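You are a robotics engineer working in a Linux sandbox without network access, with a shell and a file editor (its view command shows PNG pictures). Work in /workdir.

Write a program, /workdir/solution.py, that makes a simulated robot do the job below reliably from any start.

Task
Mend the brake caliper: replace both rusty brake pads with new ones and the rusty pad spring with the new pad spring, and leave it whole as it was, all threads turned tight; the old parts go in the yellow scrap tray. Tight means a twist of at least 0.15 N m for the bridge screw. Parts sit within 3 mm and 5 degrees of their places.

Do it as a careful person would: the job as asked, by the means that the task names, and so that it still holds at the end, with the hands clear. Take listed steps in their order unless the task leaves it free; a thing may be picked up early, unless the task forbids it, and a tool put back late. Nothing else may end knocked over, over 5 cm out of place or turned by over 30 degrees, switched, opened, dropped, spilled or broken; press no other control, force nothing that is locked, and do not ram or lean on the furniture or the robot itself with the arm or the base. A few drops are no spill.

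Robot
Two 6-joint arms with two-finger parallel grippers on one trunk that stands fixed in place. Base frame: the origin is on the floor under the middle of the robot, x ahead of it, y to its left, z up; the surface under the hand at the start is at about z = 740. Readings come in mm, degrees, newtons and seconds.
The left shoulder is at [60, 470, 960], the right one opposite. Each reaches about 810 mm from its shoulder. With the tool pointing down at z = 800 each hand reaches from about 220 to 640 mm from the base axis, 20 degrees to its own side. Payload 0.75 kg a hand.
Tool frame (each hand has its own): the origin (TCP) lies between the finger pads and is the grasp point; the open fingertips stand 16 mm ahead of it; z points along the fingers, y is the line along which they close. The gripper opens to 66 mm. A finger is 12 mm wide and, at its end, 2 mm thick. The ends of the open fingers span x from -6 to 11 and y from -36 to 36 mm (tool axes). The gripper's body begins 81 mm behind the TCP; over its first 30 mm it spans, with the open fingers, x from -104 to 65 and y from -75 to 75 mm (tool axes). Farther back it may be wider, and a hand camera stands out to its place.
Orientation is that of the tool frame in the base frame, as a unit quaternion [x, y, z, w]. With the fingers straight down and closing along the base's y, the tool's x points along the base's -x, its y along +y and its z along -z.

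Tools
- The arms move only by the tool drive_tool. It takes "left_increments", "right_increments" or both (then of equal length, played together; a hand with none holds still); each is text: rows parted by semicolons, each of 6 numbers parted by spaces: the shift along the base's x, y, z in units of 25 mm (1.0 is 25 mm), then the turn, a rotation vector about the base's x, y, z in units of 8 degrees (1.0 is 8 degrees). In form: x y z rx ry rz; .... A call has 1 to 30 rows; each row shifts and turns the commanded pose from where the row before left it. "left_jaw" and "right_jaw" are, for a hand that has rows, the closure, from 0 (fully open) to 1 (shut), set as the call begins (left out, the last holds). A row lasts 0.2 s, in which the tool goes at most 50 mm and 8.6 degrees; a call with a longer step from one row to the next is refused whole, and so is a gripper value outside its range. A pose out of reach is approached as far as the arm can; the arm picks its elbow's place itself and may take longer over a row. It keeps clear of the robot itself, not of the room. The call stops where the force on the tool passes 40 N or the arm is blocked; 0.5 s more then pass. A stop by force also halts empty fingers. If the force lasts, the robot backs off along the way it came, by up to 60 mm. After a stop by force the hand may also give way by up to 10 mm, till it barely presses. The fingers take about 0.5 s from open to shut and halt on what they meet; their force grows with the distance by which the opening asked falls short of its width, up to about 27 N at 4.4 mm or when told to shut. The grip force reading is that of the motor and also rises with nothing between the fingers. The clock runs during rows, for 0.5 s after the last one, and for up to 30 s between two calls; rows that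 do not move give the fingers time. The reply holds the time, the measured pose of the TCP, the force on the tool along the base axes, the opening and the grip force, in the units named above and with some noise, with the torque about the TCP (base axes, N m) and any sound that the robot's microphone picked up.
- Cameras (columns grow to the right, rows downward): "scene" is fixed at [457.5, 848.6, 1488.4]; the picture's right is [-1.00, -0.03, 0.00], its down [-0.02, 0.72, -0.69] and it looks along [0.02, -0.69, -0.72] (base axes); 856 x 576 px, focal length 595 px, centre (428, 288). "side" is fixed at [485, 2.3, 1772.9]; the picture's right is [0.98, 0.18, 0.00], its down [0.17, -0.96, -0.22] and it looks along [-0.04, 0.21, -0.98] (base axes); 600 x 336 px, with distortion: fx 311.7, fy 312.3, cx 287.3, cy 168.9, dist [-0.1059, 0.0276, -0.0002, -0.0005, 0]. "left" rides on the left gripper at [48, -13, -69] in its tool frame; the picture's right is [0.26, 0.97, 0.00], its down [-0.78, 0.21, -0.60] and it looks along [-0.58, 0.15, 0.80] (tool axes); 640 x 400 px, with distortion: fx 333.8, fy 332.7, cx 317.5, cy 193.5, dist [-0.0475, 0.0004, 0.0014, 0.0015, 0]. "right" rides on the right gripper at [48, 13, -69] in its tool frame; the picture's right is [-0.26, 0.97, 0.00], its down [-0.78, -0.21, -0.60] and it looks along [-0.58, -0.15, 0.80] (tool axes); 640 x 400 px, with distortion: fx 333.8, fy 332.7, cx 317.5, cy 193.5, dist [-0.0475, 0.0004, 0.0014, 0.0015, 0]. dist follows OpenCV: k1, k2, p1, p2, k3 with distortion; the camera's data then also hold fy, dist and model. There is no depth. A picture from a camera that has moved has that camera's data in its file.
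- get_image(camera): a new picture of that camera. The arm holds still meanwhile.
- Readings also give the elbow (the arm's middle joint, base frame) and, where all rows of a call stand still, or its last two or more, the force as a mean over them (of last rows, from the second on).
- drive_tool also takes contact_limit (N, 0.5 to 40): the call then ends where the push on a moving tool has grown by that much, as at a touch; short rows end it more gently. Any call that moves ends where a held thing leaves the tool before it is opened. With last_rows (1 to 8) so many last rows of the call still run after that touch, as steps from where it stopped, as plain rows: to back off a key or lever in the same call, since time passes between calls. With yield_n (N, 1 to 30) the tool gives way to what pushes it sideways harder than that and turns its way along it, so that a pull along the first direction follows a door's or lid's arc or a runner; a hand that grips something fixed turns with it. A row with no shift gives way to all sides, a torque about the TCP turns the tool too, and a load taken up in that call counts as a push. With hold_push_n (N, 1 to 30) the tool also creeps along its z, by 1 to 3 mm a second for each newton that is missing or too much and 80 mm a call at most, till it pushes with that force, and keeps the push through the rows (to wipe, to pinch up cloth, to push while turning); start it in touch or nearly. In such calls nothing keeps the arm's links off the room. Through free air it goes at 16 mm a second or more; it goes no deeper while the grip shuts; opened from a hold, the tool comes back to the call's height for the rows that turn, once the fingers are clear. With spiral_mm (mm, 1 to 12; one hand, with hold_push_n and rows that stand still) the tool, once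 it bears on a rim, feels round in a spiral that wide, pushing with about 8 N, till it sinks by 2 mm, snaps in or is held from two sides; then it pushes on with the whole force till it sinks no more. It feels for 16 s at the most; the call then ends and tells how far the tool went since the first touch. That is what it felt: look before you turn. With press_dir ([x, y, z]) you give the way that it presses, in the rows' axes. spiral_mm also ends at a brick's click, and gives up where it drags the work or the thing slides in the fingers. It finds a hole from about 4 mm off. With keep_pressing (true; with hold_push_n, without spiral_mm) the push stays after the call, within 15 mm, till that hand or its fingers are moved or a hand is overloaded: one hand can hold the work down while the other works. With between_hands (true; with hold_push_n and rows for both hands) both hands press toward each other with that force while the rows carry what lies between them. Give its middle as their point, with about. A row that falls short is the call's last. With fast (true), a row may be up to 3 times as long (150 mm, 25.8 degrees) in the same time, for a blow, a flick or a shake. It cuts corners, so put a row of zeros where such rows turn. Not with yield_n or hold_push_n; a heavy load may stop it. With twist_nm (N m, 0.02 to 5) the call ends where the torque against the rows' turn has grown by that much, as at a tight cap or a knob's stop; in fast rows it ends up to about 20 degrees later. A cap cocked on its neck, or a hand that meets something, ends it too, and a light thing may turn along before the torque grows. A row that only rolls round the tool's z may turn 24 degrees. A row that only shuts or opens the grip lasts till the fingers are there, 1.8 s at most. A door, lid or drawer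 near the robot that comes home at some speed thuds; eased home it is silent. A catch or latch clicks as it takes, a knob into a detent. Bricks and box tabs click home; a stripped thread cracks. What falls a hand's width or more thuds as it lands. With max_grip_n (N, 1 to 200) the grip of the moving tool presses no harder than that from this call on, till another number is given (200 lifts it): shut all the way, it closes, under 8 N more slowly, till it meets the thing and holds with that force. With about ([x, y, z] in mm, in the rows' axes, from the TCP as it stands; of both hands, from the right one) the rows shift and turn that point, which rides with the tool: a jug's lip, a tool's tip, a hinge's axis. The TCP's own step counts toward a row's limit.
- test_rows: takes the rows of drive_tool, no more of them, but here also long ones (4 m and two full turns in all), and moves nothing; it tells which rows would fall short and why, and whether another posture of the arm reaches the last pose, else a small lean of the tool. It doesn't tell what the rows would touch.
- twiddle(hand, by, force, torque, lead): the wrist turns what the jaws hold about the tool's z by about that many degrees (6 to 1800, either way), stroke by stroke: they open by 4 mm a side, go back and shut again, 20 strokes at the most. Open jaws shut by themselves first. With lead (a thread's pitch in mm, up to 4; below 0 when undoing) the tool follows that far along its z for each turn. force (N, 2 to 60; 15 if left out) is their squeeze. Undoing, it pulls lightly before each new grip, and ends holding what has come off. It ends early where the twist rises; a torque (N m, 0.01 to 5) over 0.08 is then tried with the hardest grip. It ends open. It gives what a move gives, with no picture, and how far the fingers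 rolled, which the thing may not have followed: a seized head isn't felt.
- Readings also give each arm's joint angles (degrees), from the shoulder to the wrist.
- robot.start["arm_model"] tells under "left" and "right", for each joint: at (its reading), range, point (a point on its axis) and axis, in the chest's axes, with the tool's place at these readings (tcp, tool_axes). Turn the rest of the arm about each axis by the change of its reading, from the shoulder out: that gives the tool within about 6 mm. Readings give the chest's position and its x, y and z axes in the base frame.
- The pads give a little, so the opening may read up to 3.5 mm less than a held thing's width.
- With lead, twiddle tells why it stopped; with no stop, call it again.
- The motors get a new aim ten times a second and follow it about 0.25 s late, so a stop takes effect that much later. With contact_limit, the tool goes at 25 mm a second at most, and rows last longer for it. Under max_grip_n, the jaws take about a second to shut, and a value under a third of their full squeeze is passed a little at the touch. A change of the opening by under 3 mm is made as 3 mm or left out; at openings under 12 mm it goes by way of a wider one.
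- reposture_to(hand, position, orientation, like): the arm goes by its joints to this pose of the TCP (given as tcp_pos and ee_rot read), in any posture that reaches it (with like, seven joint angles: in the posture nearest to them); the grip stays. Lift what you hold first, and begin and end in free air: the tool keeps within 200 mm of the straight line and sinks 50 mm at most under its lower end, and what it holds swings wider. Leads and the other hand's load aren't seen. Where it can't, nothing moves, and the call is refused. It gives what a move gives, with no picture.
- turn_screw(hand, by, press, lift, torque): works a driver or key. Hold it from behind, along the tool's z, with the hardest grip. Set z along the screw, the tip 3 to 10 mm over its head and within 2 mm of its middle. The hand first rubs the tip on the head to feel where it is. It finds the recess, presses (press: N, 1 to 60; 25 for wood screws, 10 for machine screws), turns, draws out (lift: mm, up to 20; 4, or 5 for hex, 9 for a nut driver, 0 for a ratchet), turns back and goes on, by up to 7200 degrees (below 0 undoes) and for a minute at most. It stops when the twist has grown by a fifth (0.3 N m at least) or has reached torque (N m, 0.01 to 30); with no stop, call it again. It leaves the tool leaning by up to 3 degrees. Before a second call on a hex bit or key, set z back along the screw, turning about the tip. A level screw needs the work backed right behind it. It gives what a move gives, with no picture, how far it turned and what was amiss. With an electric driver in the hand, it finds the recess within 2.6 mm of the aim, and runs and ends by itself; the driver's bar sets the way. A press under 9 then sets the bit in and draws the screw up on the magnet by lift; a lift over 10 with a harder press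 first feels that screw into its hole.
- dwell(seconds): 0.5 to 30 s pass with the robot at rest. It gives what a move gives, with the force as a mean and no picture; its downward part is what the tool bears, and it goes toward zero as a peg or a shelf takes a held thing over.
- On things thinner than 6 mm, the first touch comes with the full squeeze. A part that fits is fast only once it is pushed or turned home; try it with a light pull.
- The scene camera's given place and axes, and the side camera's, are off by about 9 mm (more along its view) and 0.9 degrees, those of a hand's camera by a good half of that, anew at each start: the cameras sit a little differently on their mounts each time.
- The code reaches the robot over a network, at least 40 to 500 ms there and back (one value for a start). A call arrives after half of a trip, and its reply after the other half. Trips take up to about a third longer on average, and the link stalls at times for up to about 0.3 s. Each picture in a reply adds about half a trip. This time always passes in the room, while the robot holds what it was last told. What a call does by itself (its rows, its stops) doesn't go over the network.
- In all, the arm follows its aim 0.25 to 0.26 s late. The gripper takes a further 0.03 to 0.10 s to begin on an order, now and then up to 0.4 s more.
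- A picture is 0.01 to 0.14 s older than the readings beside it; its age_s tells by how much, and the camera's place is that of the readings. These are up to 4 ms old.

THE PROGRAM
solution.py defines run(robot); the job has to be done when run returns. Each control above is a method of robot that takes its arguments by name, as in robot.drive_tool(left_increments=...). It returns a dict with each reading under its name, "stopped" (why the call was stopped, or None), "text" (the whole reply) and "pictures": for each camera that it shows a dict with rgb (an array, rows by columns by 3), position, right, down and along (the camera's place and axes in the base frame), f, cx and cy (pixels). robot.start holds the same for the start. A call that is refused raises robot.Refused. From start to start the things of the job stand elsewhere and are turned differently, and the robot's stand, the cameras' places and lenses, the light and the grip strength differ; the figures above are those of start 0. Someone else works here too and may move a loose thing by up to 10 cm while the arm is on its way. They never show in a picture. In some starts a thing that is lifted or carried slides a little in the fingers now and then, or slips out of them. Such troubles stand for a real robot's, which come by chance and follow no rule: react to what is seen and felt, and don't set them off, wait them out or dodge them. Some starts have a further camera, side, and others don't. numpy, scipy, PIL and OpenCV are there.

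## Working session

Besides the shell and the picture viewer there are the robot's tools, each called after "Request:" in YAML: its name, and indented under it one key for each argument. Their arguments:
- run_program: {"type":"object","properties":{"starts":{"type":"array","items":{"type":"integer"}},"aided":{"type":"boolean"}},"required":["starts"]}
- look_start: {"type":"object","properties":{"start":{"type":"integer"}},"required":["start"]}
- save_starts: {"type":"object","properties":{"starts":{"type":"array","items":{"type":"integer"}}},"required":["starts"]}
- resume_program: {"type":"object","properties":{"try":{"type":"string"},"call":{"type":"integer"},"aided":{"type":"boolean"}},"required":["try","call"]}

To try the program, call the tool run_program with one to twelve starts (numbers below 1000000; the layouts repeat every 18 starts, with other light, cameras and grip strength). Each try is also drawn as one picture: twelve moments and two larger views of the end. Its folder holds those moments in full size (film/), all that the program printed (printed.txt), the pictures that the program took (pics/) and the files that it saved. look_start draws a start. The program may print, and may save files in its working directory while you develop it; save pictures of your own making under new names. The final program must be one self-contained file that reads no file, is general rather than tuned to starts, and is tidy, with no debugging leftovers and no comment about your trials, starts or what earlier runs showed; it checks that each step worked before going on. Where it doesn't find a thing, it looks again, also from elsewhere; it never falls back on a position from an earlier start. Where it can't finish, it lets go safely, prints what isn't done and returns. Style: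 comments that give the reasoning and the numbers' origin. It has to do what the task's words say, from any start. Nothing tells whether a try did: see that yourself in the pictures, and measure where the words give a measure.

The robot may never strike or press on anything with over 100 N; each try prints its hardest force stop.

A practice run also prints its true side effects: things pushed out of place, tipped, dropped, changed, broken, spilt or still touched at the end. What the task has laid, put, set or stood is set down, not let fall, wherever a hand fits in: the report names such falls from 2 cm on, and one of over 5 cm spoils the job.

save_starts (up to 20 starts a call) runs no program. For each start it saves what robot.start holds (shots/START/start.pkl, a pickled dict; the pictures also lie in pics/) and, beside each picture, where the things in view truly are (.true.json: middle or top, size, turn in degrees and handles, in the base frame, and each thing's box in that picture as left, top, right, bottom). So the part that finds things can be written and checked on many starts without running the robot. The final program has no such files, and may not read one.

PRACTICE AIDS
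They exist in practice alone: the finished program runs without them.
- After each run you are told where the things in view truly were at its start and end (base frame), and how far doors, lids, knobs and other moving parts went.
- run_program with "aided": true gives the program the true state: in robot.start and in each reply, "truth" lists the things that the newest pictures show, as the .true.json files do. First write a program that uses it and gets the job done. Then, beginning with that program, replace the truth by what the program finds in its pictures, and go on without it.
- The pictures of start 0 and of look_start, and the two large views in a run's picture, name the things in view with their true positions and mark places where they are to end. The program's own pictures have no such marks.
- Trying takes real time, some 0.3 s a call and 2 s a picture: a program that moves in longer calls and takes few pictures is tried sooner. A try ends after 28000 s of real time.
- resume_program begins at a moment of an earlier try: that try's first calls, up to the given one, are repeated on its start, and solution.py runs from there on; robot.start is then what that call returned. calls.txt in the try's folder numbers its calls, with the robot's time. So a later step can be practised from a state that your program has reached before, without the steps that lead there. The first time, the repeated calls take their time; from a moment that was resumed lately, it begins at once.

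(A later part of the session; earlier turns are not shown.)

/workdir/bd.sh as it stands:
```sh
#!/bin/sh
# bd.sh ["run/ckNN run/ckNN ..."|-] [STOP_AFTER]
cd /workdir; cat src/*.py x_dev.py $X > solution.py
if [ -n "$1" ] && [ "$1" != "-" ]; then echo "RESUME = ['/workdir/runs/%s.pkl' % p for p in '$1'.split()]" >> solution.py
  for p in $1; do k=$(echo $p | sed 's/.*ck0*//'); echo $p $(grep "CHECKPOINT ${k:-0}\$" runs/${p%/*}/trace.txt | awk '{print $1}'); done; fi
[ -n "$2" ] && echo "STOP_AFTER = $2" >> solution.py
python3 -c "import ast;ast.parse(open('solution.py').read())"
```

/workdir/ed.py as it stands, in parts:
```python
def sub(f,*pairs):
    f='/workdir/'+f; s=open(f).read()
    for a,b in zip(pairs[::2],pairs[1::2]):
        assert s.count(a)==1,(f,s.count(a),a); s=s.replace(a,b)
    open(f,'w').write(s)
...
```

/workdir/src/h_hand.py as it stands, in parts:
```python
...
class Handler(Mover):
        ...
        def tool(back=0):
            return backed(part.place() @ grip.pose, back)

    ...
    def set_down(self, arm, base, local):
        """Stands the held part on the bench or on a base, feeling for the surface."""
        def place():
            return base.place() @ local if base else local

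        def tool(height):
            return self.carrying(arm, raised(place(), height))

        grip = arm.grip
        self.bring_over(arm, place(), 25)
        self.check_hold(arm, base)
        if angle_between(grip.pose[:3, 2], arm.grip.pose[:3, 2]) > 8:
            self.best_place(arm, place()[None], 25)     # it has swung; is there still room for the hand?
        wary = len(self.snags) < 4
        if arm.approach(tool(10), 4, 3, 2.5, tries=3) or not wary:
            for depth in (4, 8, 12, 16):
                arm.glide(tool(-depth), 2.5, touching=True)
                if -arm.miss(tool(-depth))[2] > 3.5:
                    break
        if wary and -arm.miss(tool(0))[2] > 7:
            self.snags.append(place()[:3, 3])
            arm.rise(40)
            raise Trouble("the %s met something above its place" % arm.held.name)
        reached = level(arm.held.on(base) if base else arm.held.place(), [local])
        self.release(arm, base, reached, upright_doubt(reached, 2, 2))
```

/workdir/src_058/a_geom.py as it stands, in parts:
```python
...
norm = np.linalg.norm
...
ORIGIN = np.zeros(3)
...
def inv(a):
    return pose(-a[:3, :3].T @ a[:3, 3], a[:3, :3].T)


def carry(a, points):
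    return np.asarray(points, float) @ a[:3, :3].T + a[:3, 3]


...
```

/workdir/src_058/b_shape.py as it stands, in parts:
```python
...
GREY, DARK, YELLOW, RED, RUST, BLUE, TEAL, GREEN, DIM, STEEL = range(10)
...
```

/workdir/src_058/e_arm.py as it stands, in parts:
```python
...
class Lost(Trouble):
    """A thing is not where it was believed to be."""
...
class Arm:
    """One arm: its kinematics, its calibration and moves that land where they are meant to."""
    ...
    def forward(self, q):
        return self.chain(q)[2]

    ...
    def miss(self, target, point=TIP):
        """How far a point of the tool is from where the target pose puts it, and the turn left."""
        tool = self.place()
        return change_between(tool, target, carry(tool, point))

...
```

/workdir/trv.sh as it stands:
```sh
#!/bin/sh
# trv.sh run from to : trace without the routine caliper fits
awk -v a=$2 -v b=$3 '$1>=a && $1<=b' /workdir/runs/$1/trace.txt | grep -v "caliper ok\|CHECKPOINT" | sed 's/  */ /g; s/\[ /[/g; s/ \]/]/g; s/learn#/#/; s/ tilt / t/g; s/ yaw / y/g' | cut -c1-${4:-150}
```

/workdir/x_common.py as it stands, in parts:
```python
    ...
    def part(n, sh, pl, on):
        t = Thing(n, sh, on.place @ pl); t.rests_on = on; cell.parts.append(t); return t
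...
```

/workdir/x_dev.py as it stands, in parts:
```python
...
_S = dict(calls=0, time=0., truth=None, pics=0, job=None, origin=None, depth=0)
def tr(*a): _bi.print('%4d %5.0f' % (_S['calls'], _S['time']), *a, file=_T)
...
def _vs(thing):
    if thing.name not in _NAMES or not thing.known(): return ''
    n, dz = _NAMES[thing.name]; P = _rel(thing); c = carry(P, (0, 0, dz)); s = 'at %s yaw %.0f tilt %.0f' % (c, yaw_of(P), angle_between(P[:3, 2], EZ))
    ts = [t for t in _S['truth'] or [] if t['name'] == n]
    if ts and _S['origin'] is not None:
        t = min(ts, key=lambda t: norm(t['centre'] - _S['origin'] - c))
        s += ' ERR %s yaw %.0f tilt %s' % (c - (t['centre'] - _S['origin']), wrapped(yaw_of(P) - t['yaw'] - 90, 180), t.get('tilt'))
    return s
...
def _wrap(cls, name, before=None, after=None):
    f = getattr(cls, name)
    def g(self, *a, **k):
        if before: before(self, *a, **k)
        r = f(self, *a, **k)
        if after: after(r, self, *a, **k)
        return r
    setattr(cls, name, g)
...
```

View /workdir/runs/059_start140/film.png

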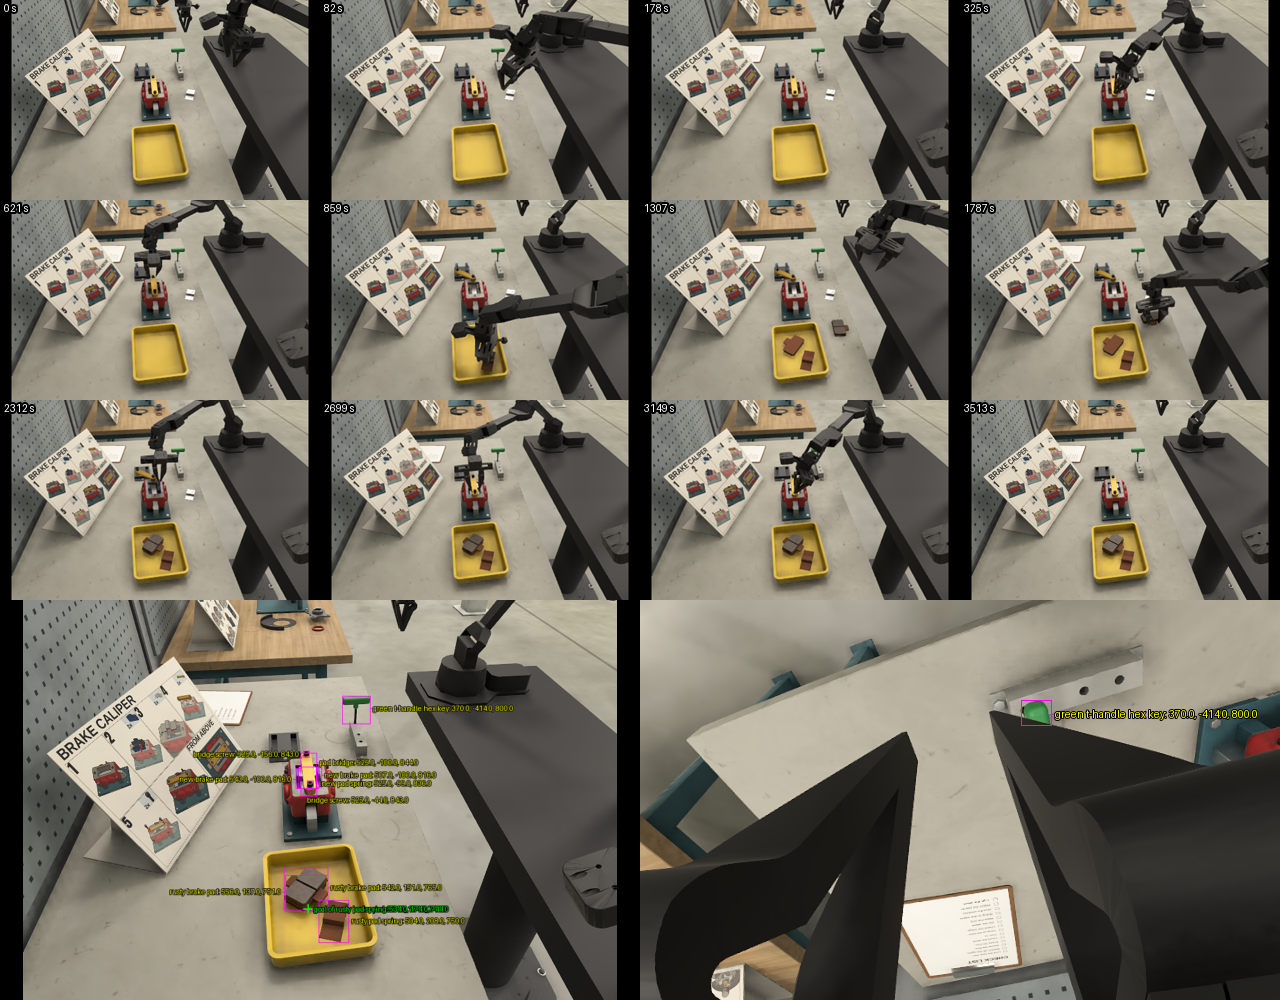

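```bash
cd /workdir && python3 - <<'E'
from ed import *
sub('src/h_hand.py', '''        if wary and -arm.miss(tool(0))[2] > 7:
''', '''        stacks = base is not None and abs(local[2, 2]) < .1     # a flat pad may rest on other scrap
        if wary and -arm.miss(tool(0))[2] > (20 if stacks else 7):
''')
E
cat > x_slip.py <<'E'


# ---- practice only: lets parts go at random points of a carry, to exercise the recovery ----
_rng = np.random.default_rng(); _drive0 = Arm.drive; SLIPS = dict(rate=.12, bridge=.5, tray=.45, most=5)
def _slippy(self, aims, jaw=None, rest=0):
    if self.held and len(aims) and _S.get('fuse') is not None and (not self.touching or self.held.name == 'bridge'):
        job = _S['job']; way = norm(np.diff([self.forward(q)[:3, 3] for q in (self.aim, *aims)], axis=0), axis=1)
        if _S['over']: way = way * [(abs(carry(inv(job.tray.place()) @ self.place(q) @ self.held.on(self), ORIGIN))[:2] < (70, 95)).all() for q in aims]
        way = np.cumsum(way)
        if way[-1] > _S['fuse']:
            k = np.searchsorted(way, _S['fuse']); _S['fuse'] = None; SLIPS['most'] -= 1
            _drive0(self, aims[:k + 1]); tr('INJECT', _vs(self.held)); _drive0(self, [], jaw=1 - (self.gap + 9) / 66, rest=4)
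            raise Lost(self.held, 'let go')
        _S['fuse'] -= way[-1]
    return _drive0(self, aims, jaw, rest)
Arm.drive = _slippy
def _arm_fuse(self, arm, part, grip):
    _S['over'] = part.paint == RUST and _rng.random() < SLIPS['tray']
    on = SLIPS['most'] > 0 and (_S['over'] or _rng.random() < SLIPS['bridge' if part is self.bridge else 'rate'])
    _S['fuse'] = None if not on else _rng.uniform(1, 130) if _S['over'] else _rng.uniform(10, _rng.choice([45, 190])) if part is self.bridge else _rng.uniform(15, 70) if _rng.random() < .45 else _rng.uniform(70, 450)
_wrap(Handler, 'grasp', _arm_fuse)
E
X=x_slip.py ./bd.sh - 11
```

```text
(no output)
```

Request:
run_program:
  starts: [141,146,148,149,150,151,152,153,154,155,156,158]
  aided: true

```text
start 141: the program ran to its end; ended at 1980 s after 965 calls; force stops 0; side effects: none; picture: runs/060_start141/film.png
truly, at the start (base frame, mm): new brake pad middle [548.0, -160.0, 776.0], turned -90.0 degrees; new brake pad middle [602.0, -160.0, 776.0], turned -90.0 degrees; new pad spring middle [456.0, -286.0, 746.0], turned 57.0 degrees; pad bridge middle [525.0, 100.0, 844.0], turned -90.0 degrees; bridge screw middle [525.0, 156.0, 843.0], turned -90.0 degrees; bridge screw middle [525.0, 44.0, 843.0], turned -90.0 degrees; rusty brake pad middle [506.0, 100.0, 816.0], turned -90.0 degrees; rusty brake pad middle [544.0, 100.0, 816.0], turned 90.0 degrees; rusty pad spring middle [525.0, 100.0, 836.0], turned -90.0 degrees; scrap top [535.0, 380.0, 744.0], turned -88.0 degrees; green t-handle hex key middle [370.0, -214.0, 800.0], turned -180.0 degrees; yellow scrap tray middle [535.0, 380.0, 760.0], turned -88.0 degrees
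truly, at the end (base frame, mm): new brake pad middle [507.0, 99.0, 816.0], turned -90.0 degrees; new brake pad middle [544.0, 99.0, 816.0], turned 90.0 degrees; new pad spring middle [527.0, 98.0, 836.0], turned -90.0 degrees; pad bridge middle [526.0, 100.0, 844.0], turned -90.0 degrees; bridge screw middle [525.0, 156.0, 848.0], turned 131.0 degrees; bridge screw middle [525.0, 44.0, 851.0], turned -108.0 degrees; rusty brake pad middle [555.0, 435.0, 751.0], turned 12.0 degrees; rusty brake pad middle [590.0, 346.0, 776.0], turned 93.0 degrees; rusty pad spring middle [511.0, 342.0, 750.0], turned -108.0 degrees; scrap top [539.0, 380.0, 744.0], turned -88.0 degrees; green t-handle hex key middle [370.0, -214.0, 800.0], turned -180.0 degrees; yellow scrap tray middle [539.0, 380.0, 760.0], turned -88.0 degrees
397 866s   the rusty spring let go; trying again
436 942s   the rusty spring let go; trying again
510 1083s   the rusty pad let go; trying again
543 1150s   the rusty pad let go; trying again
584 1231s   the rusty pad let go; trying again
962 1968s The caliper is mended.
calls 965 pics 179 sim 1980s real 1178s cpu 137s

start 146: the program ran to its end; ended at 2094 s after 1103 calls; force stops 0; side effects: none; picture: runs/060_start146/film.png
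truly, at the start (base frame, mm): new brake pad middle [498.0, -210.0, 776.0], turned -90.0 degrees; new brake pad middle [552.0, -210.0, 776.0], turned -90.0 degrees; new pad spring middle [699.0, -262.0, 746.0], turned -103.0 degrees; pad bridge middle [475.0, 50.0, 844.0], turned -90.0 degrees; bridge screw middle [475.0, 106.0, 843.0], turned -90.0 degrees; bridge screw middle [475.0, -6.0, 843.0], turned -90.0 degrees; rusty brake pad middle [456.0, 50.0, 816.0], turned -90.0 degrees; rusty brake pad middle [494.0, 50.0, 816.0], turned 90.0 degrees; rusty pad spring middle [475.0, 50.0, 836.0], turned -90.0 degrees; scrap top [485.0, 330.0, 744.0], turned -88.0 degrees; yellow scrap tray middle [485.0, 330.0, 760.0], turned -88.0 degrees; green t-handle hex key middle [320.0, -264.0, 800.0], turned -180.0 degrees
truly, at the end (base frame, mm): new brake pad middle [494.0, 49.0, 816.0], turned 90.0 degrees; new brake pad middle [457.0, 49.0, 816.0], turned -90.0 degrees; new pad spring middle [475.0, 50.0, 836.0], turned -90.0 degrees; pad bridge middle [475.0, 50.0, 844.0], turned -90.0 degrees; bridge screw middle [475.0, 106.0, 848.0], turned 175.0 degrees; bridge screw middle [475.0, -6.0, 851.0], turned 121.0 degrees; rusty brake pad middle [504.0, 291.0, 751.0], turned -110.0 degrees; rusty brake pad middle [466.0, 400.0, 776.0], turned -8.0 degrees; rusty pad spring middle [454.0, 329.0, 750.0], turned -108.0 degrees; scrap top [486.0, 328.0, 744.0], turned -88.0 degrees; green t-handle hex key middle [320.0, -264.0, 800.0], turned -180.0 degrees; yellow scrap tray middle [486.0, 328.0, 760.0], turned -88.0 degrees
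445 884s   the rusty spring let go; trying again
472 936s   the rusty spring is not where it was; trying again
547 1059s   the rusty pad let go; trying again
582 1126s   the rusty pad let go; trying again
609 1181s   the rusty pad is not where it was; trying again
635 1238s   the rusty pad is not where it was; trying again
664 1306s   the rusty pad is not where it was; trying again
1032 1954s   the bridge let go; trying again
1079 2038s   the bridge let go; trying again
1101 2083s The caliper is mended.
calls 1103 pics 221 sim 2094s real 1297s cpu 176s

start 148: the program ran to its end; ended at 1799 s after 958 calls; force stops 0; side effects: none; picture: runs/060_start148/film.png
truly, at the start (base frame, mm): new brake pad middle [498.0, -210.0, 776.0], turned -90.0 degrees; new brake pad middle [552.0, -210.0, 776.0], turned -90.0 degrees; new pad spring middle [430.0, -100.0, 746.0], turned 155.0 degrees; pad bridge middle [475.0, 50.0, 844.0], turned -90.0 degrees; bridge screw middle [475.0, 106.0, 843.0], turned -90.0 degrees; bridge screw middle [475.0, -6.0, 843.0], turned -90.0 degrees; rusty brake pad middle [456.0, 50.0, 816.0], turned -90.0 degrees; rusty brake pad middle [494.0, 50.0, 816.0], turned 90.0 degrees; rusty pad spring middle [475.0, 50.0, 836.0], turned -90.0 degrees; scrap top [485.0, 330.0, 744.0], turned -88.0 degrees; green t-handle hex key middle [320.0, -264.0, 800.0], turned -180.0 degrees; yellow scrap tray middle [485.0, 330.0, 760.0], turned -88.0 degrees
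truly, at the end (base frame, mm): new brake pad middle [494.0, 49.0, 816.0], turned 90.0 degrees; new brake pad middle [457.0, 50.0, 816.0], turned -90.0 degrees; new pad spring middle [476.0, 49.0, 836.0], turned -90.0 degrees; pad bridge middle [475.0, 50.0, 844.0], turned -90.0 degrees; bridge screw middle [475.0, 106.0, 848.0], turned 106.0 degrees; bridge screw middle [478.0, -5.0, 855.0], turned -161.0 degrees; rusty brake pad middle [537.0, 350.0, 776.0], turned -88.0 degrees; rusty brake pad middle [455.0, 382.0, 776.0], turned 53.0 degrees; rusty pad spring middle [473.0, 292.0, 750.0], turned 152.0 degrees; scrap top [486.0, 329.0, 744.0], turned -88.0 degrees; green t-handle hex key middle [320.0, -264.0, 800.0], turned -180.0 degrees; yellow scrap tray middle [486.0, 329.0, 760.0], turned -88.0 degrees
413 839s   the rusty spring let go; trying again
450 909s   the rusty spring let go; trying again
519 1028s   the rusty pad let go; trying again
554 1093s   the rusty pad let go; trying again
593 1161s   the rusty pad let go; trying again
955 1787s The caliper is mended.
calls 958 pics 181 sim 1799s real 1147s cpu 140s

start 149: the program ran to its end; ended at 2233 s after 1050 calls; force stops 0; side effects: none; picture: runs/060_start149/film.png
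truly, at the start (base frame, mm): new brake pad middle [498.0, -310.0, 776.0], turned -90.0 degrees; new brake pad middle [552.0, -310.0, 776.0], turned -90.0 degrees; new pad spring middle [436.0, -272.0, 746.0], turned 76.0 degrees; pad bridge middle [475.0, -50.0, 844.0], turned -90.0 degrees; bridge screw middle [475.0, 6.0, 843.0], turned -90.0 degrees; bridge screw middle [475.0, -106.0, 843.0], turned -90.0 degrees; rusty brake pad middle [457.0, -50.0, 816.0], turned -90.0 degrees; rusty brake pad middle [494.0, -50.0, 816.0], turned 90.0 degrees; rusty pad spring middle [475.0, -50.0, 836.0], turned -90.0 degrees; scrap top [485.0, 230.0, 744.0], turned -88.0 degrees; green t-handle hex key middle [320.0, -364.0, 800.0], turned -180.0 degrees; yellow scrap tray middle [485.0, 230.0, 760.0], turned -88.0 degrees
truly, at the end (base frame, mm): new brake pad middle [494.0, -49.0, 816.0], turned 90.0 degrees; new brake pad middle [457.0, -50.0, 816.0], turned -90.0 degrees; new pad spring middle [477.0, -48.0, 836.0], turned 90.0 degrees; pad bridge middle [475.0, -50.0, 844.0], turned -90.0 degrees; bridge screw middle [475.0, 6.0, 851.0], turned -122.0 degrees; bridge screw middle [475.0, -106.0, 848.0], turned 129.0 degrees; rusty brake pad middle [473.0, 192.0, 776.0], turned -128.0 degrees; rusty brake pad middle [529.0, 231.0, 776.0], turned 100.0 degrees; rusty pad spring middle [454.0, 263.0, 750.0], turned 72.0 degrees; scrap top [485.0, 230.0, 744.0], turned -88.0 degrees; green t-handle hex key middle [320.0, -364.0, 800.0], turned -180.0 degrees; yellow scrap tray middle [485.0, 230.0, 760.0], turned -88.0 degrees
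547 1205s   the rusty pad let go; trying again
585 1283s   the rusty pad let go; trying again
612 1343s   the rusty pad is not where it was; trying again
656 1430s   the rusty pad let go; trying again
685 1494s   the rusty pad is not where it was; trying again
712 1559s   the rusty pad is not where it was; trying again
748 1635s   the rusty pad let go; trying again
867 1881s   the new pad let go; trying again
973 2083s   the new spring sits askew; trying again
1048 2221s Not done: the rusty pad fell into the tray and was left as it lay.
calls 1050 pics 204 sim 2233s real 1227s cpu 138s

start 150: the program ran to its end; ended at 2027 s after 932 calls; force stops 0; side effects: none; picture: runs/060_start150/film.png
truly, at the start (base frame, mm): new brake pad middle [498.0, -210.0, 776.0], turned -90.0 degrees; new brake pad middle [552.0, -210.0, 776.0], turned -90.0 degrees; new pad spring middle [417.0, -237.0, 746.0], turned 118.0 degrees; pad bridge middle [475.0, 50.0, 844.0], turned -90.0 degrees; bridge screw middle [475.0, 106.0, 843.0], turned -90.0 degrees; bridge screw middle [475.0, -6.0, 843.0], turned -90.0 degrees; rusty brake pad middle [456.0, 50.0, 816.0], turned -90.0 degrees; rusty brake pad middle [494.0, 50.0, 816.0], turned 90.0 degrees; rusty pad spring middle [475.0, 50.0, 836.0], turned -90.0 degrees; scrap top [485.0, 330.0, 744.0], turned -88.0 degrees; green t-handle hex key middle [320.0, -264.0, 800.0], turned -180.0 degrees; yellow scrap tray middle [485.0, 330.0, 760.0], turned -88.0 degrees; caliper leaflet middle [699.0, 202.0, 873.0], turned -87.0 degrees
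truly, at the end (base frame, mm): new brake pad middle [494.0, 49.0, 816.0], turned 90.0 degrees; new brake pad middle [457.0, 49.0, 816.0], turned -90.0 degrees; new pad spring middle [476.0, 50.0, 836.0], turned -90.0 degrees; pad bridge middle [476.0, 50.0, 844.0], turned -90.0 degrees; bridge screw middle [475.0, 106.0, 847.0], turned 179.0 degrees; bridge screw middle [473.0, -7.0, 855.0], turned -154.0 degrees; rusty brake pad middle [538.0, 296.0, 776.0], turned -88.0 degrees; rusty brake pad middle [484.0, 269.0, 776.0], turned -9.0 degrees; rusty pad spring middle [455.0, 346.0, 750.0], turned -108.0 degrees; scrap top [487.0, 330.0, 744.0], turned -88.0 degrees; green t-handle hex key middle [320.0, -264.0, 800.0], turned -180.0 degrees; yellow scrap tray middle [487.0, 330.0, 760.0], turned -88.0 degrees
321 751s   the bridge let go; trying again
391 906s   the rusty spring let go; trying again
462 1044s   the rusty pad let go; trying again
649 1427s   the new pad slipped out of the fingers; trying again
782 1705s   the new spring let go; trying again
873 1903s   the bridge let go; trying again
929 2014s The caliper is mended.
calls 932 pics 188 sim 2027s real 1208s cpu 152s

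start 151: the program ran to its end; ended at 1914 s after 957 calls; force stops 0; side effects: none; picture: runs/060_start151/film.png
truly, at the start (base frame, mm): new brake pad middle [498.0, -210.0, 776.0], turned -90.0 degrees; new brake pad middle [552.0, -210.0, 776.0], turned -90.0 degrees; new pad spring middle [375.0, 91.0, 746.0], turned 59.0 degrees; pad bridge middle [475.0, 50.0, 844.0], turned -90.0 degrees; bridge screw middle [475.0, 106.0, 843.0], turned -90.0 degrees; bridge screw middle [475.0, -6.0, 843.0], turned -90.0 degrees; rusty brake pad middle [456.0, 50.0, 816.0], turned -90.0 degrees; rusty brake pad middle [493.0, 50.0, 816.0], turned 90.0 degrees; rusty pad spring middle [475.0, 50.0, 836.0], turned -90.0 degrees; scrap top [485.0, 330.0, 744.0], turned -88.0 degrees; green t-handle hex key middle [320.0, -264.0, 800.0], turned -180.0 degrees; caliper leaflet middle [729.0, -30.0, 873.0], turned -96.0 degrees; yellow scrap tray middle [485.0, 330.0, 760.0], turned -88.0 degrees
truly, at the end (base frame, mm): new brake pad middle [493.0, 50.0, 816.0], turned 90.0 degrees; new brake pad middle [456.0, 50.0, 816.0], turned -90.0 degrees; new pad spring middle [474.0, 50.0, 836.0], turned 90.0 degrees; pad bridge middle [475.0, 50.0, 844.0], turned -90.0 degrees; bridge screw middle [475.0, 106.0, 848.0], turned -144.0 degrees; bridge screw middle [478.0, -5.0, 855.0], turned -70.0 degrees; rusty brake pad middle [464.0, 339.0, 751.0], turned -106.0 degrees; rusty brake pad middle [511.0, 379.0, 776.0], turned -46.0 degrees; rusty pad spring middle [519.0, 291.0, 750.0], turned -106.0 degrees; scrap top [483.0, 322.0, 744.0], turned -86.0 degrees; green t-handle hex key middle [320.0, -264.0, 800.0], turned -180.0 degrees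; yellow scrap tray middle [483.0, 322.0, 760.0], turned -86.0 degrees
400 860s   the rusty spring let go; trying again
439 933s   the rusty spring let go; trying again
483 1011s   the rusty spring let go; trying again
551 1142s   the rusty pad let go; trying again
587 1215s   the rusty pad let go; trying again
862 1743s   the new spring sits askew; trying again
954 1902s The caliper is mended.
calls 957 pics 192 sim 1914s real 1190s cpu 153s

start 152: the program ran to its end; ended at 1976 s after 995 calls; force stops 1, the hardest at 40 N; side effects: none; picture: runs/060_start152/film.png
truly, at the start (base frame, mm): new brake pad middle [498.0, -210.0, 776.0], turned -90.0 degrees; new brake pad middle [552.0, -210.0, 776.0], turned -90.0 degrees; new pad spring middle [415.0, -166.0, 746.0], turned 22.0 degrees; pad bridge middle [475.0, 50.0, 844.0], turned -90.0 degrees; bridge screw middle [475.0, 106.0, 843.0], turned -90.0 degrees; bridge screw middle [475.0, -6.0, 843.0], turned -90.0 degrees; rusty brake pad middle [456.0, 50.0, 816.0], turned -90.0 degrees; rusty brake pad middle [494.0, 50.0, 816.0], turned 90.0 degrees; rusty pad spring middle [475.0, 50.0, 836.0], turned -90.0 degrees; scrap top [485.0, 330.0, 744.0], turned -88.0 degrees; green t-handle hex key middle [320.0, -264.0, 800.0], turned -180.0 degrees; yellow scrap tray middle [485.0, 330.0, 760.0], turned -88.0 degrees; caliper leaflet middle [743.0, 10.0, 873.0], turned -93.0 degrees
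truly, at the end (base frame, mm): new brake pad middle [494.0, 50.0, 816.0], turned 90.0 degrees; new brake pad middle [457.0, 49.0, 816.0], turned -90.0 degrees; new pad spring middle [476.0, 50.0, 836.0], turned 90.0 degrees; pad bridge middle [475.0, 50.0, 844.0], turned -90.0 degrees; bridge screw middle [475.0, 106.0, 848.0], turned 142.0 degrees; bridge screw middle [475.0, -6.0, 851.0], turned -35.0 degrees; rusty brake pad middle [440.0, 292.0, 776.0], turned -87.0 degrees; rusty brake pad middle [452.0, 381.0, 776.0], turned 52.0 degrees; rusty pad spring middle [520.0, 331.0, 750.0], turned -108.0 degrees; scrap top [486.0, 330.0, 744.0], turned -88.0 degrees; green t-handle hex key middle [320.0, -264.0, 800.0], turned -180.0 degrees; yellow scrap tray middle [486.0, 330.0, 760.0], turned -88.0 degrees
410 858s   the bridge let go; trying again
453 938s   the bridge let go; trying again
525 1086s   the rusty spring let go; trying again
563 1160s   the rusty spring let go; trying again
936 1854s   the bridge let go; trying again
992 1963s The caliper is mended.
calls 995 pics 178 sim 1976s real 1133s cpu 119s

start 153: the program ran to its end; ended at 1780 s after 877 calls; force stops 0; side effects: none; picture: runs/060_start153/film.png
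truly, at the start (base frame, mm): new brake pad middle [548.0, -360.0, 776.0], turned -90.0 degrees; new brake pad middle [602.0, -360.0, 776.0], turned -90.0 degrees; new pad spring middle [412.0, -190.0, 746.0], turned 88.0 degrees; pad bridge middle [525.0, -100.0, 844.0], turned -90.0 degrees; bridge screw middle [525.0, -44.0, 843.0], turned -90.0 degrees; bridge screw middle [525.0, -156.0, 843.0], turned -90.0 degrees; rusty brake pad middle [506.0, -100.0, 816.0], turned -90.0 degrees; rusty brake pad middle [544.0, -100.0, 816.0], turned 90.0 degrees; rusty pad spring middle [525.0, -100.0, 836.0], turned -90.0 degrees; scrap top [535.0, 180.0, 744.0], turned -88.0 degrees; green t-handle hex key middle [370.0, -414.0, 800.0], turned -180.0 degrees; yellow scrap tray middle [535.0, 180.0, 760.0], turned -88.0 degrees
truly, at the end (base frame, mm): new brake pad middle [544.0, -99.0, 816.0], turned 90.0 degrees; new brake pad middle [507.0, -99.0, 816.0], turned -90.0 degrees; new pad spring middle [526.0, -99.0, 836.0], turned 90.0 degrees; pad bridge middle [525.0, -100.0, 844.0], turned -90.0 degrees; bridge screw middle [525.0, -44.0, 851.0], turned -108.0 degrees; bridge screw middle [525.0, -156.0, 848.0], turned -154.0 degrees; rusty brake pad middle [586.0, 180.0, 776.0], turned -87.0 degrees; rusty brake pad middle [536.0, 154.0, 752.0], turned 124.0 degrees; rusty pad spring middle [504.0, 213.0, 751.0], turned 72.0 degrees; scrap top [535.0, 180.0, 744.0], turned -88.0 degrees; green t-handle hex key middle [370.0, -414.0, 800.0], turned -180.0 degrees
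570 1189s   the rusty pad let go; trying again
609 1271s   the rusty pad let go; trying again
777 1576s   the new spring slipped out of the fingers; trying again
875 1768s The caliper is mended.
calls 877 pics 158 sim 1780s real 1047s cpu 111s

start 154: the program ran to its end; ended at 1669 s after 920 calls; force stops 0; side effects: none; picture: runs/060_start154/film.png
truly, at the start (base frame, mm): new brake pad middle [498.0, -210.0, 776.0], turned -90.0 degrees; new brake pad middle [552.0, -210.0, 776.0], turned -90.0 degrees; new pad spring middle [374.0, -112.0, 746.0], turned -60.0 degrees; pad bridge middle [475.0, 50.0, 844.0], turned -90.0 degrees; bridge screw middle [475.0, 106.0, 843.0], turned -90.0 degrees; bridge screw middle [475.0, -6.0, 843.0], turned -90.0 degrees; rusty brake pad middle [456.0, 50.0, 816.0], turned -90.0 degrees; rusty brake pad middle [494.0, 50.0, 816.0], turned 90.0 degrees; rusty pad spring middle [475.0, 50.0, 836.0], turned -90.0 degrees; scrap top [485.0, 330.0, 744.0], turned -88.0 degrees; green t-handle hex key middle [320.0, -264.0, 800.0], turned -180.0 degrees; yellow scrap tray middle [485.0, 330.0, 760.0], turned -88.0 degrees
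truly, at the end (base frame, mm): new brake pad middle [456.0, 49.0, 816.0], turned -90.0 degrees; new brake pad middle [494.0, 49.0, 816.0], turned 90.0 degrees; new pad spring middle [476.0, 50.0, 836.0], turned 90.0 degrees; pad bridge middle [475.0, 50.0, 844.0], turned -90.0 degrees; bridge screw middle [475.0, 106.0, 848.0], turned 68.0 degrees; bridge screw middle [478.0, -5.0, 855.0], turned -161.0 degrees; rusty brake pad middle [535.0, 296.0, 776.0], turned -88.0 degrees; rusty brake pad middle [517.0, 385.0, 776.0], turned -48.0 degrees; rusty pad spring middle [453.0, 346.0, 750.0], turned -108.0 degrees; scrap top [485.0, 330.0, 744.0], turned -88.0 degrees; green t-handle hex key middle [320.0, -264.0, 800.0], turned -180.0 degrees; yellow scrap tray middle [485.0, 330.0, 760.0], turned -88.0 degrees
419 816s   the rusty spring let go; trying again
664 1238s   the new pad slipped out of the fingers; trying again
780 1437s   the new spring let go; trying again
847 1556s   the new spring sits askew; trying again
918 1657s The caliper is mended.
calls 920 pics 163 sim 1669s real 1049s cpu 118s

start 155: the program ran to its end; ended at 2610 s after 1379 calls; force stops 0; side effects: none; picture: runs/060_start155/film.png
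truly, at the start (base frame, mm): new brake pad middle [498.0, -310.0, 776.0], turned -90.0 degrees; new brake pad middle [552.0, -310.0, 776.0], turned -90.0 degrees; new pad spring middle [348.0, -5.0, 746.0], turned 63.0 degrees; pad bridge middle [475.0, -50.0, 844.0], turned -90.0 degrees; bridge screw middle [475.0, 6.0, 843.0], turned -90.0 degrees; bridge screw middle [475.0, -106.0, 843.0], turned -90.0 degrees; rusty brake pad middle [456.0, -50.0, 816.0], turned -90.0 degrees; rusty brake pad middle [494.0, -50.0, 816.0], turned 90.0 degrees; rusty pad spring middle [475.0, -50.0, 836.0], turned -90.0 degrees; scrap top [485.0, 230.0, 744.0], turned -88.0 degrees; yellow scrap tray middle [485.0, 230.0, 760.0], turned -88.0 degrees; green t-handle hex key middle [320.0, -364.0, 800.0], turned -180.0 degrees
truly, at the end (base frame, mm): new brake pad middle [493.0, -50.0, 816.0], turned 90.0 degrees; new brake pad middle [457.0, -50.0, 816.0], turned -90.0 degrees; new pad spring middle [476.0, -49.0, 836.0], turned 90.0 degrees; pad bridge middle [475.0, -50.0, 844.0], turned -90.0 degrees; bridge screw middle [475.0, 6.0, 851.0], turned -46.0 degrees; bridge screw middle [475.0, -106.0, 848.0], turned 135.0 degrees; rusty brake pad middle [511.0, 275.0, 776.0], turned -47.0 degrees; rusty brake pad middle [502.0, 183.0, 751.0], turned 73.0 degrees; rusty pad spring middle [451.0, 258.0, 750.0], turned 72.0 degrees; scrap top [482.0, 220.0, 744.0], turned -87.0 degrees; green t-handle hex key middle [320.0, -364.0, 800.0], turned -180.0 degrees; yellow scrap tray middle [482.0, 220.0, 760.0], turned -87.0 degrees
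377 784s   the rusty spring let go; trying again
511 1039s   the rusty pad let go; trying again
587 1171s   the rusty pad does not come free; trying again
722 1407s   the new pad let go; trying again
910 1770s   the new spring slipped out of the fingers; trying again
967 1876s   the right arm cannot reach [477. -44. 877.]; trying again
1018 1959s   the new spring slipped out of the fingers; trying again
1071 2062s   the right arm cannot reach [478. -44. 879.]; trying again
1129 2160s   the new spring slipped out of the fingers; trying again
1184 2255s   the right arm cannot reach [477. -42. 882.]; trying again
1265 2394s   the bridge let go; trying again
1325 2508s   the bridge let go; trying again
1377 2599s The caliper is mended.
calls 1379 pics 278 sim 2610s real 1601s cpu 276s

start 156: the program ran to its end; ended at 1993 s after 1022 calls; force stops 0; side effects: bc worn0 was dropped, not set down; picture: runs/060_start156/film.png
truly, at the start (base frame, mm): new brake pad middle [498.0, -310.0, 776.0], turned -90.0 degrees; new brake pad middle [552.0, -310.0, 776.0], turned -90.0 degrees; new pad spring middle [389.0, -192.0, 746.0], turned 111.0 degrees; pad bridge middle [475.0, -50.0, 844.0], turned -90.0 degrees; bridge screw middle [475.0, 6.0, 843.0], turned -90.0 degrees; bridge screw middle [475.0, -106.0, 843.0], turned -90.0 degrees; rusty brake pad middle [456.0, -50.0, 816.0], turned -90.0 degrees; rusty brake pad middle [494.0, -50.0, 816.0], turned 90.0 degrees; rusty pad spring middle [475.0, -50.0, 836.0], turned -90.0 degrees; scrap top [485.0, 230.0, 744.0], turned -88.0 degrees; green t-handle hex key middle [320.0, -364.0, 800.0], turned -180.0 degrees; yellow scrap tray middle [485.0, 230.0, 760.0], turned -88.0 degrees
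truly, at the end (base frame, mm): new brake pad middle [494.0, -49.0, 816.0], turned 90.0 degrees; new brake pad middle [457.0, -49.0, 816.0], turned -90.0 degrees; new pad spring middle [477.0, -49.0, 836.0], turned 90.0 degrees; pad bridge middle [475.0, -50.0, 844.0], turned -90.0 degrees; bridge screw middle [478.0, 7.0, 855.0], turned 140.0 degrees; bridge screw middle [475.0, -106.0, 848.0], turned -81.0 degrees; rusty brake pad middle [519.0, 256.0, 767.0], turned 84.0 degrees; rusty brake pad middle [556.0, 232.0, 774.0], turned 92.0 degrees; rusty pad spring middle [454.0, 264.0, 750.0], turned 72.0 degrees; scrap top [487.0, 230.0, 744.0], turned -88.0 degrees; green t-handle hex key middle [320.0, -364.0, 800.0], turned -180.0 degrees; yellow scrap tray middle [487.0, 230.0, 760.0], turned -88.0 degrees
555 1079s   the rusty pad let go; trying again
580 1134s   the rusty pad is not where it was; trying again
607 1198s   the rusty pad is not where it was; trying again
634 1254s   the rusty pad is not where it was; trying again
662 1314s   the rusty pad is not where it was; trying again
689 1376s   the rusty pad is not where it was; trying again
717 1440s   the rusty pad is not where it was; trying again
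903 1762s   the bridge let go; trying again
941 1836s   the bridge let go; trying again
1020 1982s Not done: the rusty pad fell into the tray and was left as it lay.
calls 1022 pics 200 sim 1993s real 1247s cpu 169s

start 158: the program ran to its end; ended at 1719 s after 883 calls; force stops 0; side effects: none; picture: runs/060_start158/film.png
truly, at the start (base frame, mm): new brake pad middle [548.0, -360.0, 776.0], turned -90.0 degrees; new brake pad middle [602.0, -360.0, 776.0], turned -90.0 degrees; new pad spring middle [347.0, -152.0, 746.0], turned -110.0 degrees; pad bridge middle [525.0, -100.0, 844.0], turned -90.0 degrees; bridge screw middle [525.0, -44.0, 843.0], turned -90.0 degrees; bridge screw middle [525.0, -156.0, 843.0], turned -90.0 degrees; rusty brake pad middle [506.0, -100.0, 816.0], turned -90.0 degrees; rusty brake pad middle [544.0, -100.0, 816.0], turned 90.0 degrees; rusty pad spring middle [525.0, -100.0, 836.0], turned -90.0 degrees; scrap top [535.0, 180.0, 744.0], turned -88.0 degrees; yellow scrap tray middle [535.0, 180.0, 760.0], turned -88.0 degrees; green t-handle hex key middle [370.0, -414.0, 800.0], turned -180.0 degrees
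truly, at the end (base frame, mm): new brake pad middle [544.0, -100.0, 816.0], turned 90.0 degrees; new brake pad middle [507.0, -100.0, 816.0], turned -90.0 degrees; new pad spring middle [527.0, -99.0, 836.0], turned -90.0 degrees; pad bridge middle [525.0, -100.0, 844.0], turned -90.0 degrees; bridge screw middle [528.0, -45.0, 855.0], turned -25.0 degrees; bridge screw middle [525.0, -156.0, 849.0], turned -62.0 degrees; rusty brake pad middle [582.0, 216.0, 776.0], turned -88.0 degrees; rusty brake pad middle [553.0, 141.0, 751.0], turned -169.0 degrees; rusty pad spring middle [504.0, 214.0, 750.0], turned 72.0 degrees; scrap top [531.0, 179.0, 744.0], turned -88.0 degrees; green t-handle hex key middle [370.0, -414.0, 800.0], turned -180.0 degrees
444 891s   the rusty spring let go; trying again
557 1101s   the rusty pad let go; trying again
592 1168s   the rusty pad let go; trying again
881 1708s The caliper is mended.
calls 883 pics 157 sim 1719s real 1040s cpu 110s
```

```bash
cd /workdir && cp -r src src_060 && F='rack NO\|key NO\|caliper NO\|tray NO\|tray ok\|rack ok\|key ok\|settle True'; ./trv.sh 060_start156 540 640 150 | grep -v "$F"; echo; ./trv.sh 060_start155 895 1020 150 | grep -v "$F"
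```

```text
 540 1046 #100 p82 l rusty pad ok 104/0.88 d 0.1/0.0 at [-18.5 -0. 76.] y-0 t0 ERR [0.5 -0. 0.] y-0 t0
 544 1050 #102 p83 l rusty pad ok 95/0.67 d 0.0/0.0 at [-18.5 -0. 76.] y0 t0 ERR [0.5 -0. 0.] y0 t0
 547 1054 shut 4.8 force 22
 550 1059 #103 p84 l rusty pad ok 71/0.82 d 1.0/1.1 at [-18.5 1. 139.2] y0 t0 ERR [0.5 -0. 1.2] y0 t1
 553 1076 INJECT at [9.3 310.9 159.] y173 t7 ERR [-53.7 28.9 123.] y-9 t0
 555 1079 REPLY drive_tool None | heard: thud
 555 1079 ## the rusty pad let go; trying again
 555 1079 whereabouts rusty pad [489.8 263.9 900.4]
 567 1104 wit#0 [557.1 234.1 782.] up [-1. -0. -0.]
 569 1115 #116 p88 l rusty pad NO 45/0.49 d 0.0/0.0 at [77.7 283.7 43.4] y-170 t92 ERR [-3.3 1.7 9.4] y8 t31
 571 1119 #117 p89 l rusty pad NO 49/0.53 d 0.0/0.0 at [77.7 283.7 43.4] y-170 t92 ERR [-3.3 1.7 9.4] y8 t31
 571 1119 located True scrap tray [-1. -0. -0.] at [77.7 283.7 43.4] y-170 t92 ERR [-3.3 1.7 9.4] y8 t31
 575 1124 pick rusty pad left w 27.5 x1.7 lean 8 [-24. 61. 50. -1. 63. -26.] at [77.6 283.7 43.4] y-169 t92 ERR [-3.4 1.7 9.4] y9 t31
 578 1132 #120 p92 l rusty pad ok 62/0.65 d 4.5/8.4 at [78.4 282.1 39.1] y-163 t99 ERR [-2.6 0.1 5.1] y15 t31
 580 1134 #122 p93 l rusty pad NO 67/0.59 d 0.0/0.0 at [78.4 282. 39.1] y-163 t99 ERR [-2.6 -0. 5.1] y15 t31
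 580 1134 ## the rusty pad is not where it was; trying again
 580 1134 whereabouts rusty pad [489.8 263.9 900.4]
 594 1168 wit#1 [544. 233.2 778.7] up [-1. -0.1 0.]
 596 1178 #135 p97 l rusty pad NO 46/0.39 d 0.0/0.0 at [64.1 282.8 39.9] y124 t88 ERR [-16.9 0.8 5.9] y-58 t31
 598 1182 #136 p98 l rusty pad NO 24/0.32 d 0.0/0.0 at [64.1 282.8 39.9] y124 t88 ERR [-16.9 0.8 5.9] y-58 t31
 598 1182 located True scrap tray [-1. -0.1 0.] at [64.1 282.8 39.9] y124 t88 ERR [-16.9 0.8 5.9] y-58 t31
 602 1188 pick rusty pad left w 27.5 x1.0 lean 4 [-27. 59. 55. -2. 72. -36.] at [63.7 282.8 40.] y123 t88 ERR [-17.3 0.8 6.] y-59 t31
 605 1196 #139 p101 l rusty pad NO 28/0.27 d 0.0/0.0 at [63.8 282.6 39.9] y123 t88 ERR [-17.2 0.6 5.9] y-59 t31
 607 1198 #141 p102 l rusty pad NO 34/0.31 d 0.0/0.0 at [63.8 282.6 39.9] y123 t88 ERR [-17.2 0.6 5.9] y-59 t31
 607 1198 ## the rusty pad is not where it was; trying again
 607 1198 whereabouts rusty pad [489.8 263.9 900.4]
 620 1224 wit#2 [554.4 235.5 786.9] up [-1. -0.1 -0.]
 623 1236 #154 p106 l rusty pad NO 60/0.42 d 0.0/0.0 at [74.5 285. 48.3] y-110 t91 ERR [-6.5 3. 14.3] y68 t31
 625 1240 #155 p107 l rusty pad NO 53/0.52 d 0.0/0.0 at [74.5 285. 48.3] y-110 t91 ERR [-6.5 3. 14.3] y68 t31
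 625 1240 located True scrap tray [-1. -0.1 -0.] at [74.5 285. 48.3] y-110 t91 ERR [-6.5 3. 14.3] y68 t31
 629 1245 pick rusty pad left w 27.5 x1.0 lean 11 [-21. 59. 55. -10. 59. -13.] at [74.4 285.1 48.3] y-109 t91 ERR [-6.6 3.1 14.3] y69 t31
 632 1251 #158 p110 l rusty pad ok 73/0.71 d 3.2/10.7 at [75.6 282.5 46.4] y-135 t100 ERR [-5.4 0.5 12.4] y43 t31
 634 1254 #160 p111 l rusty pad NO 53/0.46 d 0.0/0.0 at [75.6 282.4 46.3] y-135 t100 ERR [-5.4 0.4 12.3] y43 t31
 634 1254 ## the rusty pad is not where it was; trying again
 634 1254 whereabouts rusty pad [489.8 263.9 900.4]

 895 1750 lower 2.2 [-2.3 -2.2 -2.2 -0.5 0.6 0.2]
 897 1754 lower 6.3 [-1.6 -5.9 -6.3 -1. 1.3 -0.6]
 899 1756 #252 p167 r new spring ok 83/0.73 d 2.6/3.0 at [-2.1 5.1 129.3] y-180 t4 ERR [-0.1 0.1 1.3] y0 t7
 903 1760 #254 p168 r new spring ok 110/0.82 d 0.3/2.2 at [0.3 0.4 124.7] y-180 t17 ERR [-0.7 -0.6 0.7] y0 t18
 907 1764 lower 2.1 [-1.4 -3.1 -2.1 -0.4 0.7 0.]
 908 1766 lower 2.4 [-2. -2.7 -2.4 -0.3 0.2 0.3]
 909 1769 REPLY drive_tool stopped in row 11 (right hand): the held thing left the tool; the commanded pose is now the measured one | stopped in row 1
 910 1770 ## the new spring slipped out of the fingers; trying again
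 910 1770 whereabouts new spring [472.9 -39. 853.4]
 923 1799 wit#4 [474.8 -33.2 843.3] up [0. -0.2 1.] [668.7 -262.7 754.6] up [-0.1 -0.4 0.9]
 925 1820 #267 p172 r new spring ok 82/0.93 d 0.8/1.1 at [1.6 11.9 109.6] y-0 t10 ERR [-0.4 0.9 0.6] y-0 t10
 927 1824 #268 p173 r new spring ok 105/0.94 d 0.2/0.1 at [1.7 11.8 109.7] y-0 t10 ERR [-0.3 0.8 0.7] y-0 t10
 927 1824 located True caliper [-0. -0.2 1.] at [1.7 11.8 109.7] y-0 t10 ERR [-0.3 0.8 0.7] y-0 t10
 927 1824 pick new spring right w 20 x0.0 lean 26 [56. 63. 38. -28. 72. 60.] at [1.7 11.8 109.7] y-0 t10 ERR [-0.3 0.8 0.7] y-0 t10
 931 1835 #270 p174 r new spring ok 111/0.94 d 0.4/0.2 at [1.6 11.5 109.7] y-0 t10 ERR [-0.4 0.5 0.7] y-0 t10
 933 1837 #272 p175 r new spring ok 114/0.88 d 0.2/0.5 at [1.6 11.4 109.7] y-0 t10 ERR [-0.4 0.4 0.7] y-0 t10
 940 1843 #274 p176 r new spring ok 126/0.82 d 0.2/0.2 at [1.8 11.3 109.6] y-0 t9 ERR [-0.2 0.3 0.6] y-0 t10
 943 1847 settle False 2 [-0.4 0.3 1.6 0.3 -0.3 0.3]
 944 1848 shut 20.2 force 26
 947 1851 #275 p177 r new spring ok 148/0.84 d 1.1/1.1 at [0.7 11.5 137.3] y0 t10 ERR [-1.3 0.5 0.3] y0 t10
 949 1856 #277 p178 r new spring ok 142/0.78 d 0.6/1.1 at [-16.4 -0.3 173.] y-0 t1 ERR [-0.4 -0.3 1.] y-0 t0
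 952 1859 #279 p179 r new spring ok 150/0.85 d 0.7/1.0 at [-1.4 -1. 130.5] y-0 t1 ERR [-1.4 -1. 0.5] y-0 t1
 959 1866 #281 p180 r new spring ok 117/0.79 d 0.3/2.0 at [-1.2 -1. 122.7] y-1 t13 ERR [-0.2 0. 0.7] y-0 t12
 961 1868 lower 0.7 [-0.2 -1.1 -0.7 -0.2 -0.1 -0.2]
 962 1870 lower 2.0 [3.4 -1.7 -2. -0. -0.2 -0.5]
 964 1874 lower 6.2 [2.4 -5.8 -6.2 -0.9 0.7 -0.5]
 967 1876 #283 p181 r new spring NO 67/0.38 d 0.0/0.0 at [-0.3 5. 133.1] y0 t1 ERR [-0.3 -0. 2.1] y1 t15
 967 1876 #284 p181 r new spring ok 131/0.84 d 0.0/0.0 at [-0.6 5.2 132.1] y-0 t14 ERR [-0.6 0.2 1.1] y1 t15
 967 1876 refit [0. 0.1 0.8 3.7 -13.3 -0.5] gap 19.2
 967 1876 ## the right arm cannot reach [477. -44. 877.]; trying again
 968 1876 #285 p182 r new spring ok 137/0.85 d 0.0/0.1 at [-0.1 5.7 134.] y-0 t14 ERR [-0.1 -0.3 1.] y1 t15
 968 1876 aside right rel [0.1 0.1 -1.] tip [0.8 0.4 4.5] w 20 to [345. -100. 740.] up [0. 0. 1.] lean 9
 968 1876 set_down None [345. -100. 740.] 20
 971 1890 #286 p183 r new spring ok 152/0.93 d 0.1/0.2 at [-127.9 -52.3 35.2] y20 t1 ERR [0.1 0.7 0.2] y-0 t1
 974 1895 release at [-126.1 -53.4 6.6] y20 t0 ERR [1.9 -0.4 -28.4] y-0 t1 lead [-0.1 1.3 0.3 -0.4 -0.8 0.7]
 978 1900 pick new spring right w 20 x0.0 lean 15 [57. 45. 92. -19. 30. 50.] at [-126.1 -53.4 6.3] y20 t0 ERR [1.9 -0.4 -28.7] y-0 t1
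 981 1904 #287 p184 r new spring ok 155/0.97 d 0.8/0.1 at [-125.6 -52.8 6.4] y20 t0 ERR [0.4 0.2 0.4] y-0 t0
 983 1906 #288 p185 r new spring ok 168/0.91 d 0.3/0.1 at [-125.8 -52.8 6.4] y20 t0 ERR [0.2 0.2 0.4] y-0 t0
 986 1908 #289 p186 r new spring ok 147/0.90 d 0.3/0.2 at [-125.7 -52.9 6.4] y20 t0 ERR [0.3 0.1 0.4] y-0 t0
 989 1912 settle False 2 [0.2 -0.3 -0.9 -0.4 0.5 -0.]
 990 1914 shut 19.2 force 26
 992 1916 #290 p187 r new spring ok 154/0.86 d 0.6/0.5 at [-126.5 -51. 38.2] y20 t1 ERR [0.5 0. 0.2] y-0 t0
 995 1926 #292 p188 r new spring ok 145/0.85 d 0.2/0.2 at [-11.2 0.6 178.1] y-1 t1 ERR [-0.2 -0.4 1.1] y-1 t1
 998 1929 #294 p189 r new spring ok 152/0.85 d 0.5/1.0 at [-0.3 -0.6 129.3] y0 t1 ERR [-0.3 -0.6 1.3] y0 t1
1003 1934 #296 p190 r new spring ok 160/0.89 d 0.7/1.0 at [1.8 -0.9 125.2] y-0 t14 ERR [-0.2 -0.9 0.2] y-0 t15
1004 1936 lower 2.3 [2.2 -2.2 -2.3 0.1 0. -0.8]
1006 1938 lower 2.7 [-2.8 -0. -2.7 -0.3 0.8 -0.4]
1008 1942 lower 4.8 [-1.6 -2. -4.8 -0.4 0.7 -0.9]
1011 1945 #298 p191 r new spring NO 57/0.36 d 0.0/0.0 at [-2.7 0.5 131.7] y1 t0 ERR [-0.7 -0.5 2.7] y1 t12
1011 1945 #299 p191 r new spring ok 116/0.80 d 0.1/0.4 at [-2.5 0.5 129.8] y0 t11 ERR [-0.5 -0.5 0.8] y0 t12
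1011 1945 refit [0.2 -0.1 1.9 3.6 -10.4 -0.2] gap 17.8
1013 1950 #301 p192 r new spring ok 136/0.86 d 0.1/0.1 at [0.7 -0.6 124.5] y0 t15 ERR [-0.3 -0.6 0.5] y0 t16
1014 1952 lower 2.4 [1.9 -1.3 -2.4 0.2 0.1 -0.3]
1016 1954 lower 1.6 [-1.9 -1. -1.6 -0.6 0.7 -0.3]
1017 1958 REPLY drive_tool stopped in row 11 (right hand): the held thing left the tool; the commanded pose is now the measured one | stopped in row 1
1018 1959 ## the new spring slipped out of the fingers; trying again
1018 1959 whereabouts new spring [474.8 -44.2 847.7]
```

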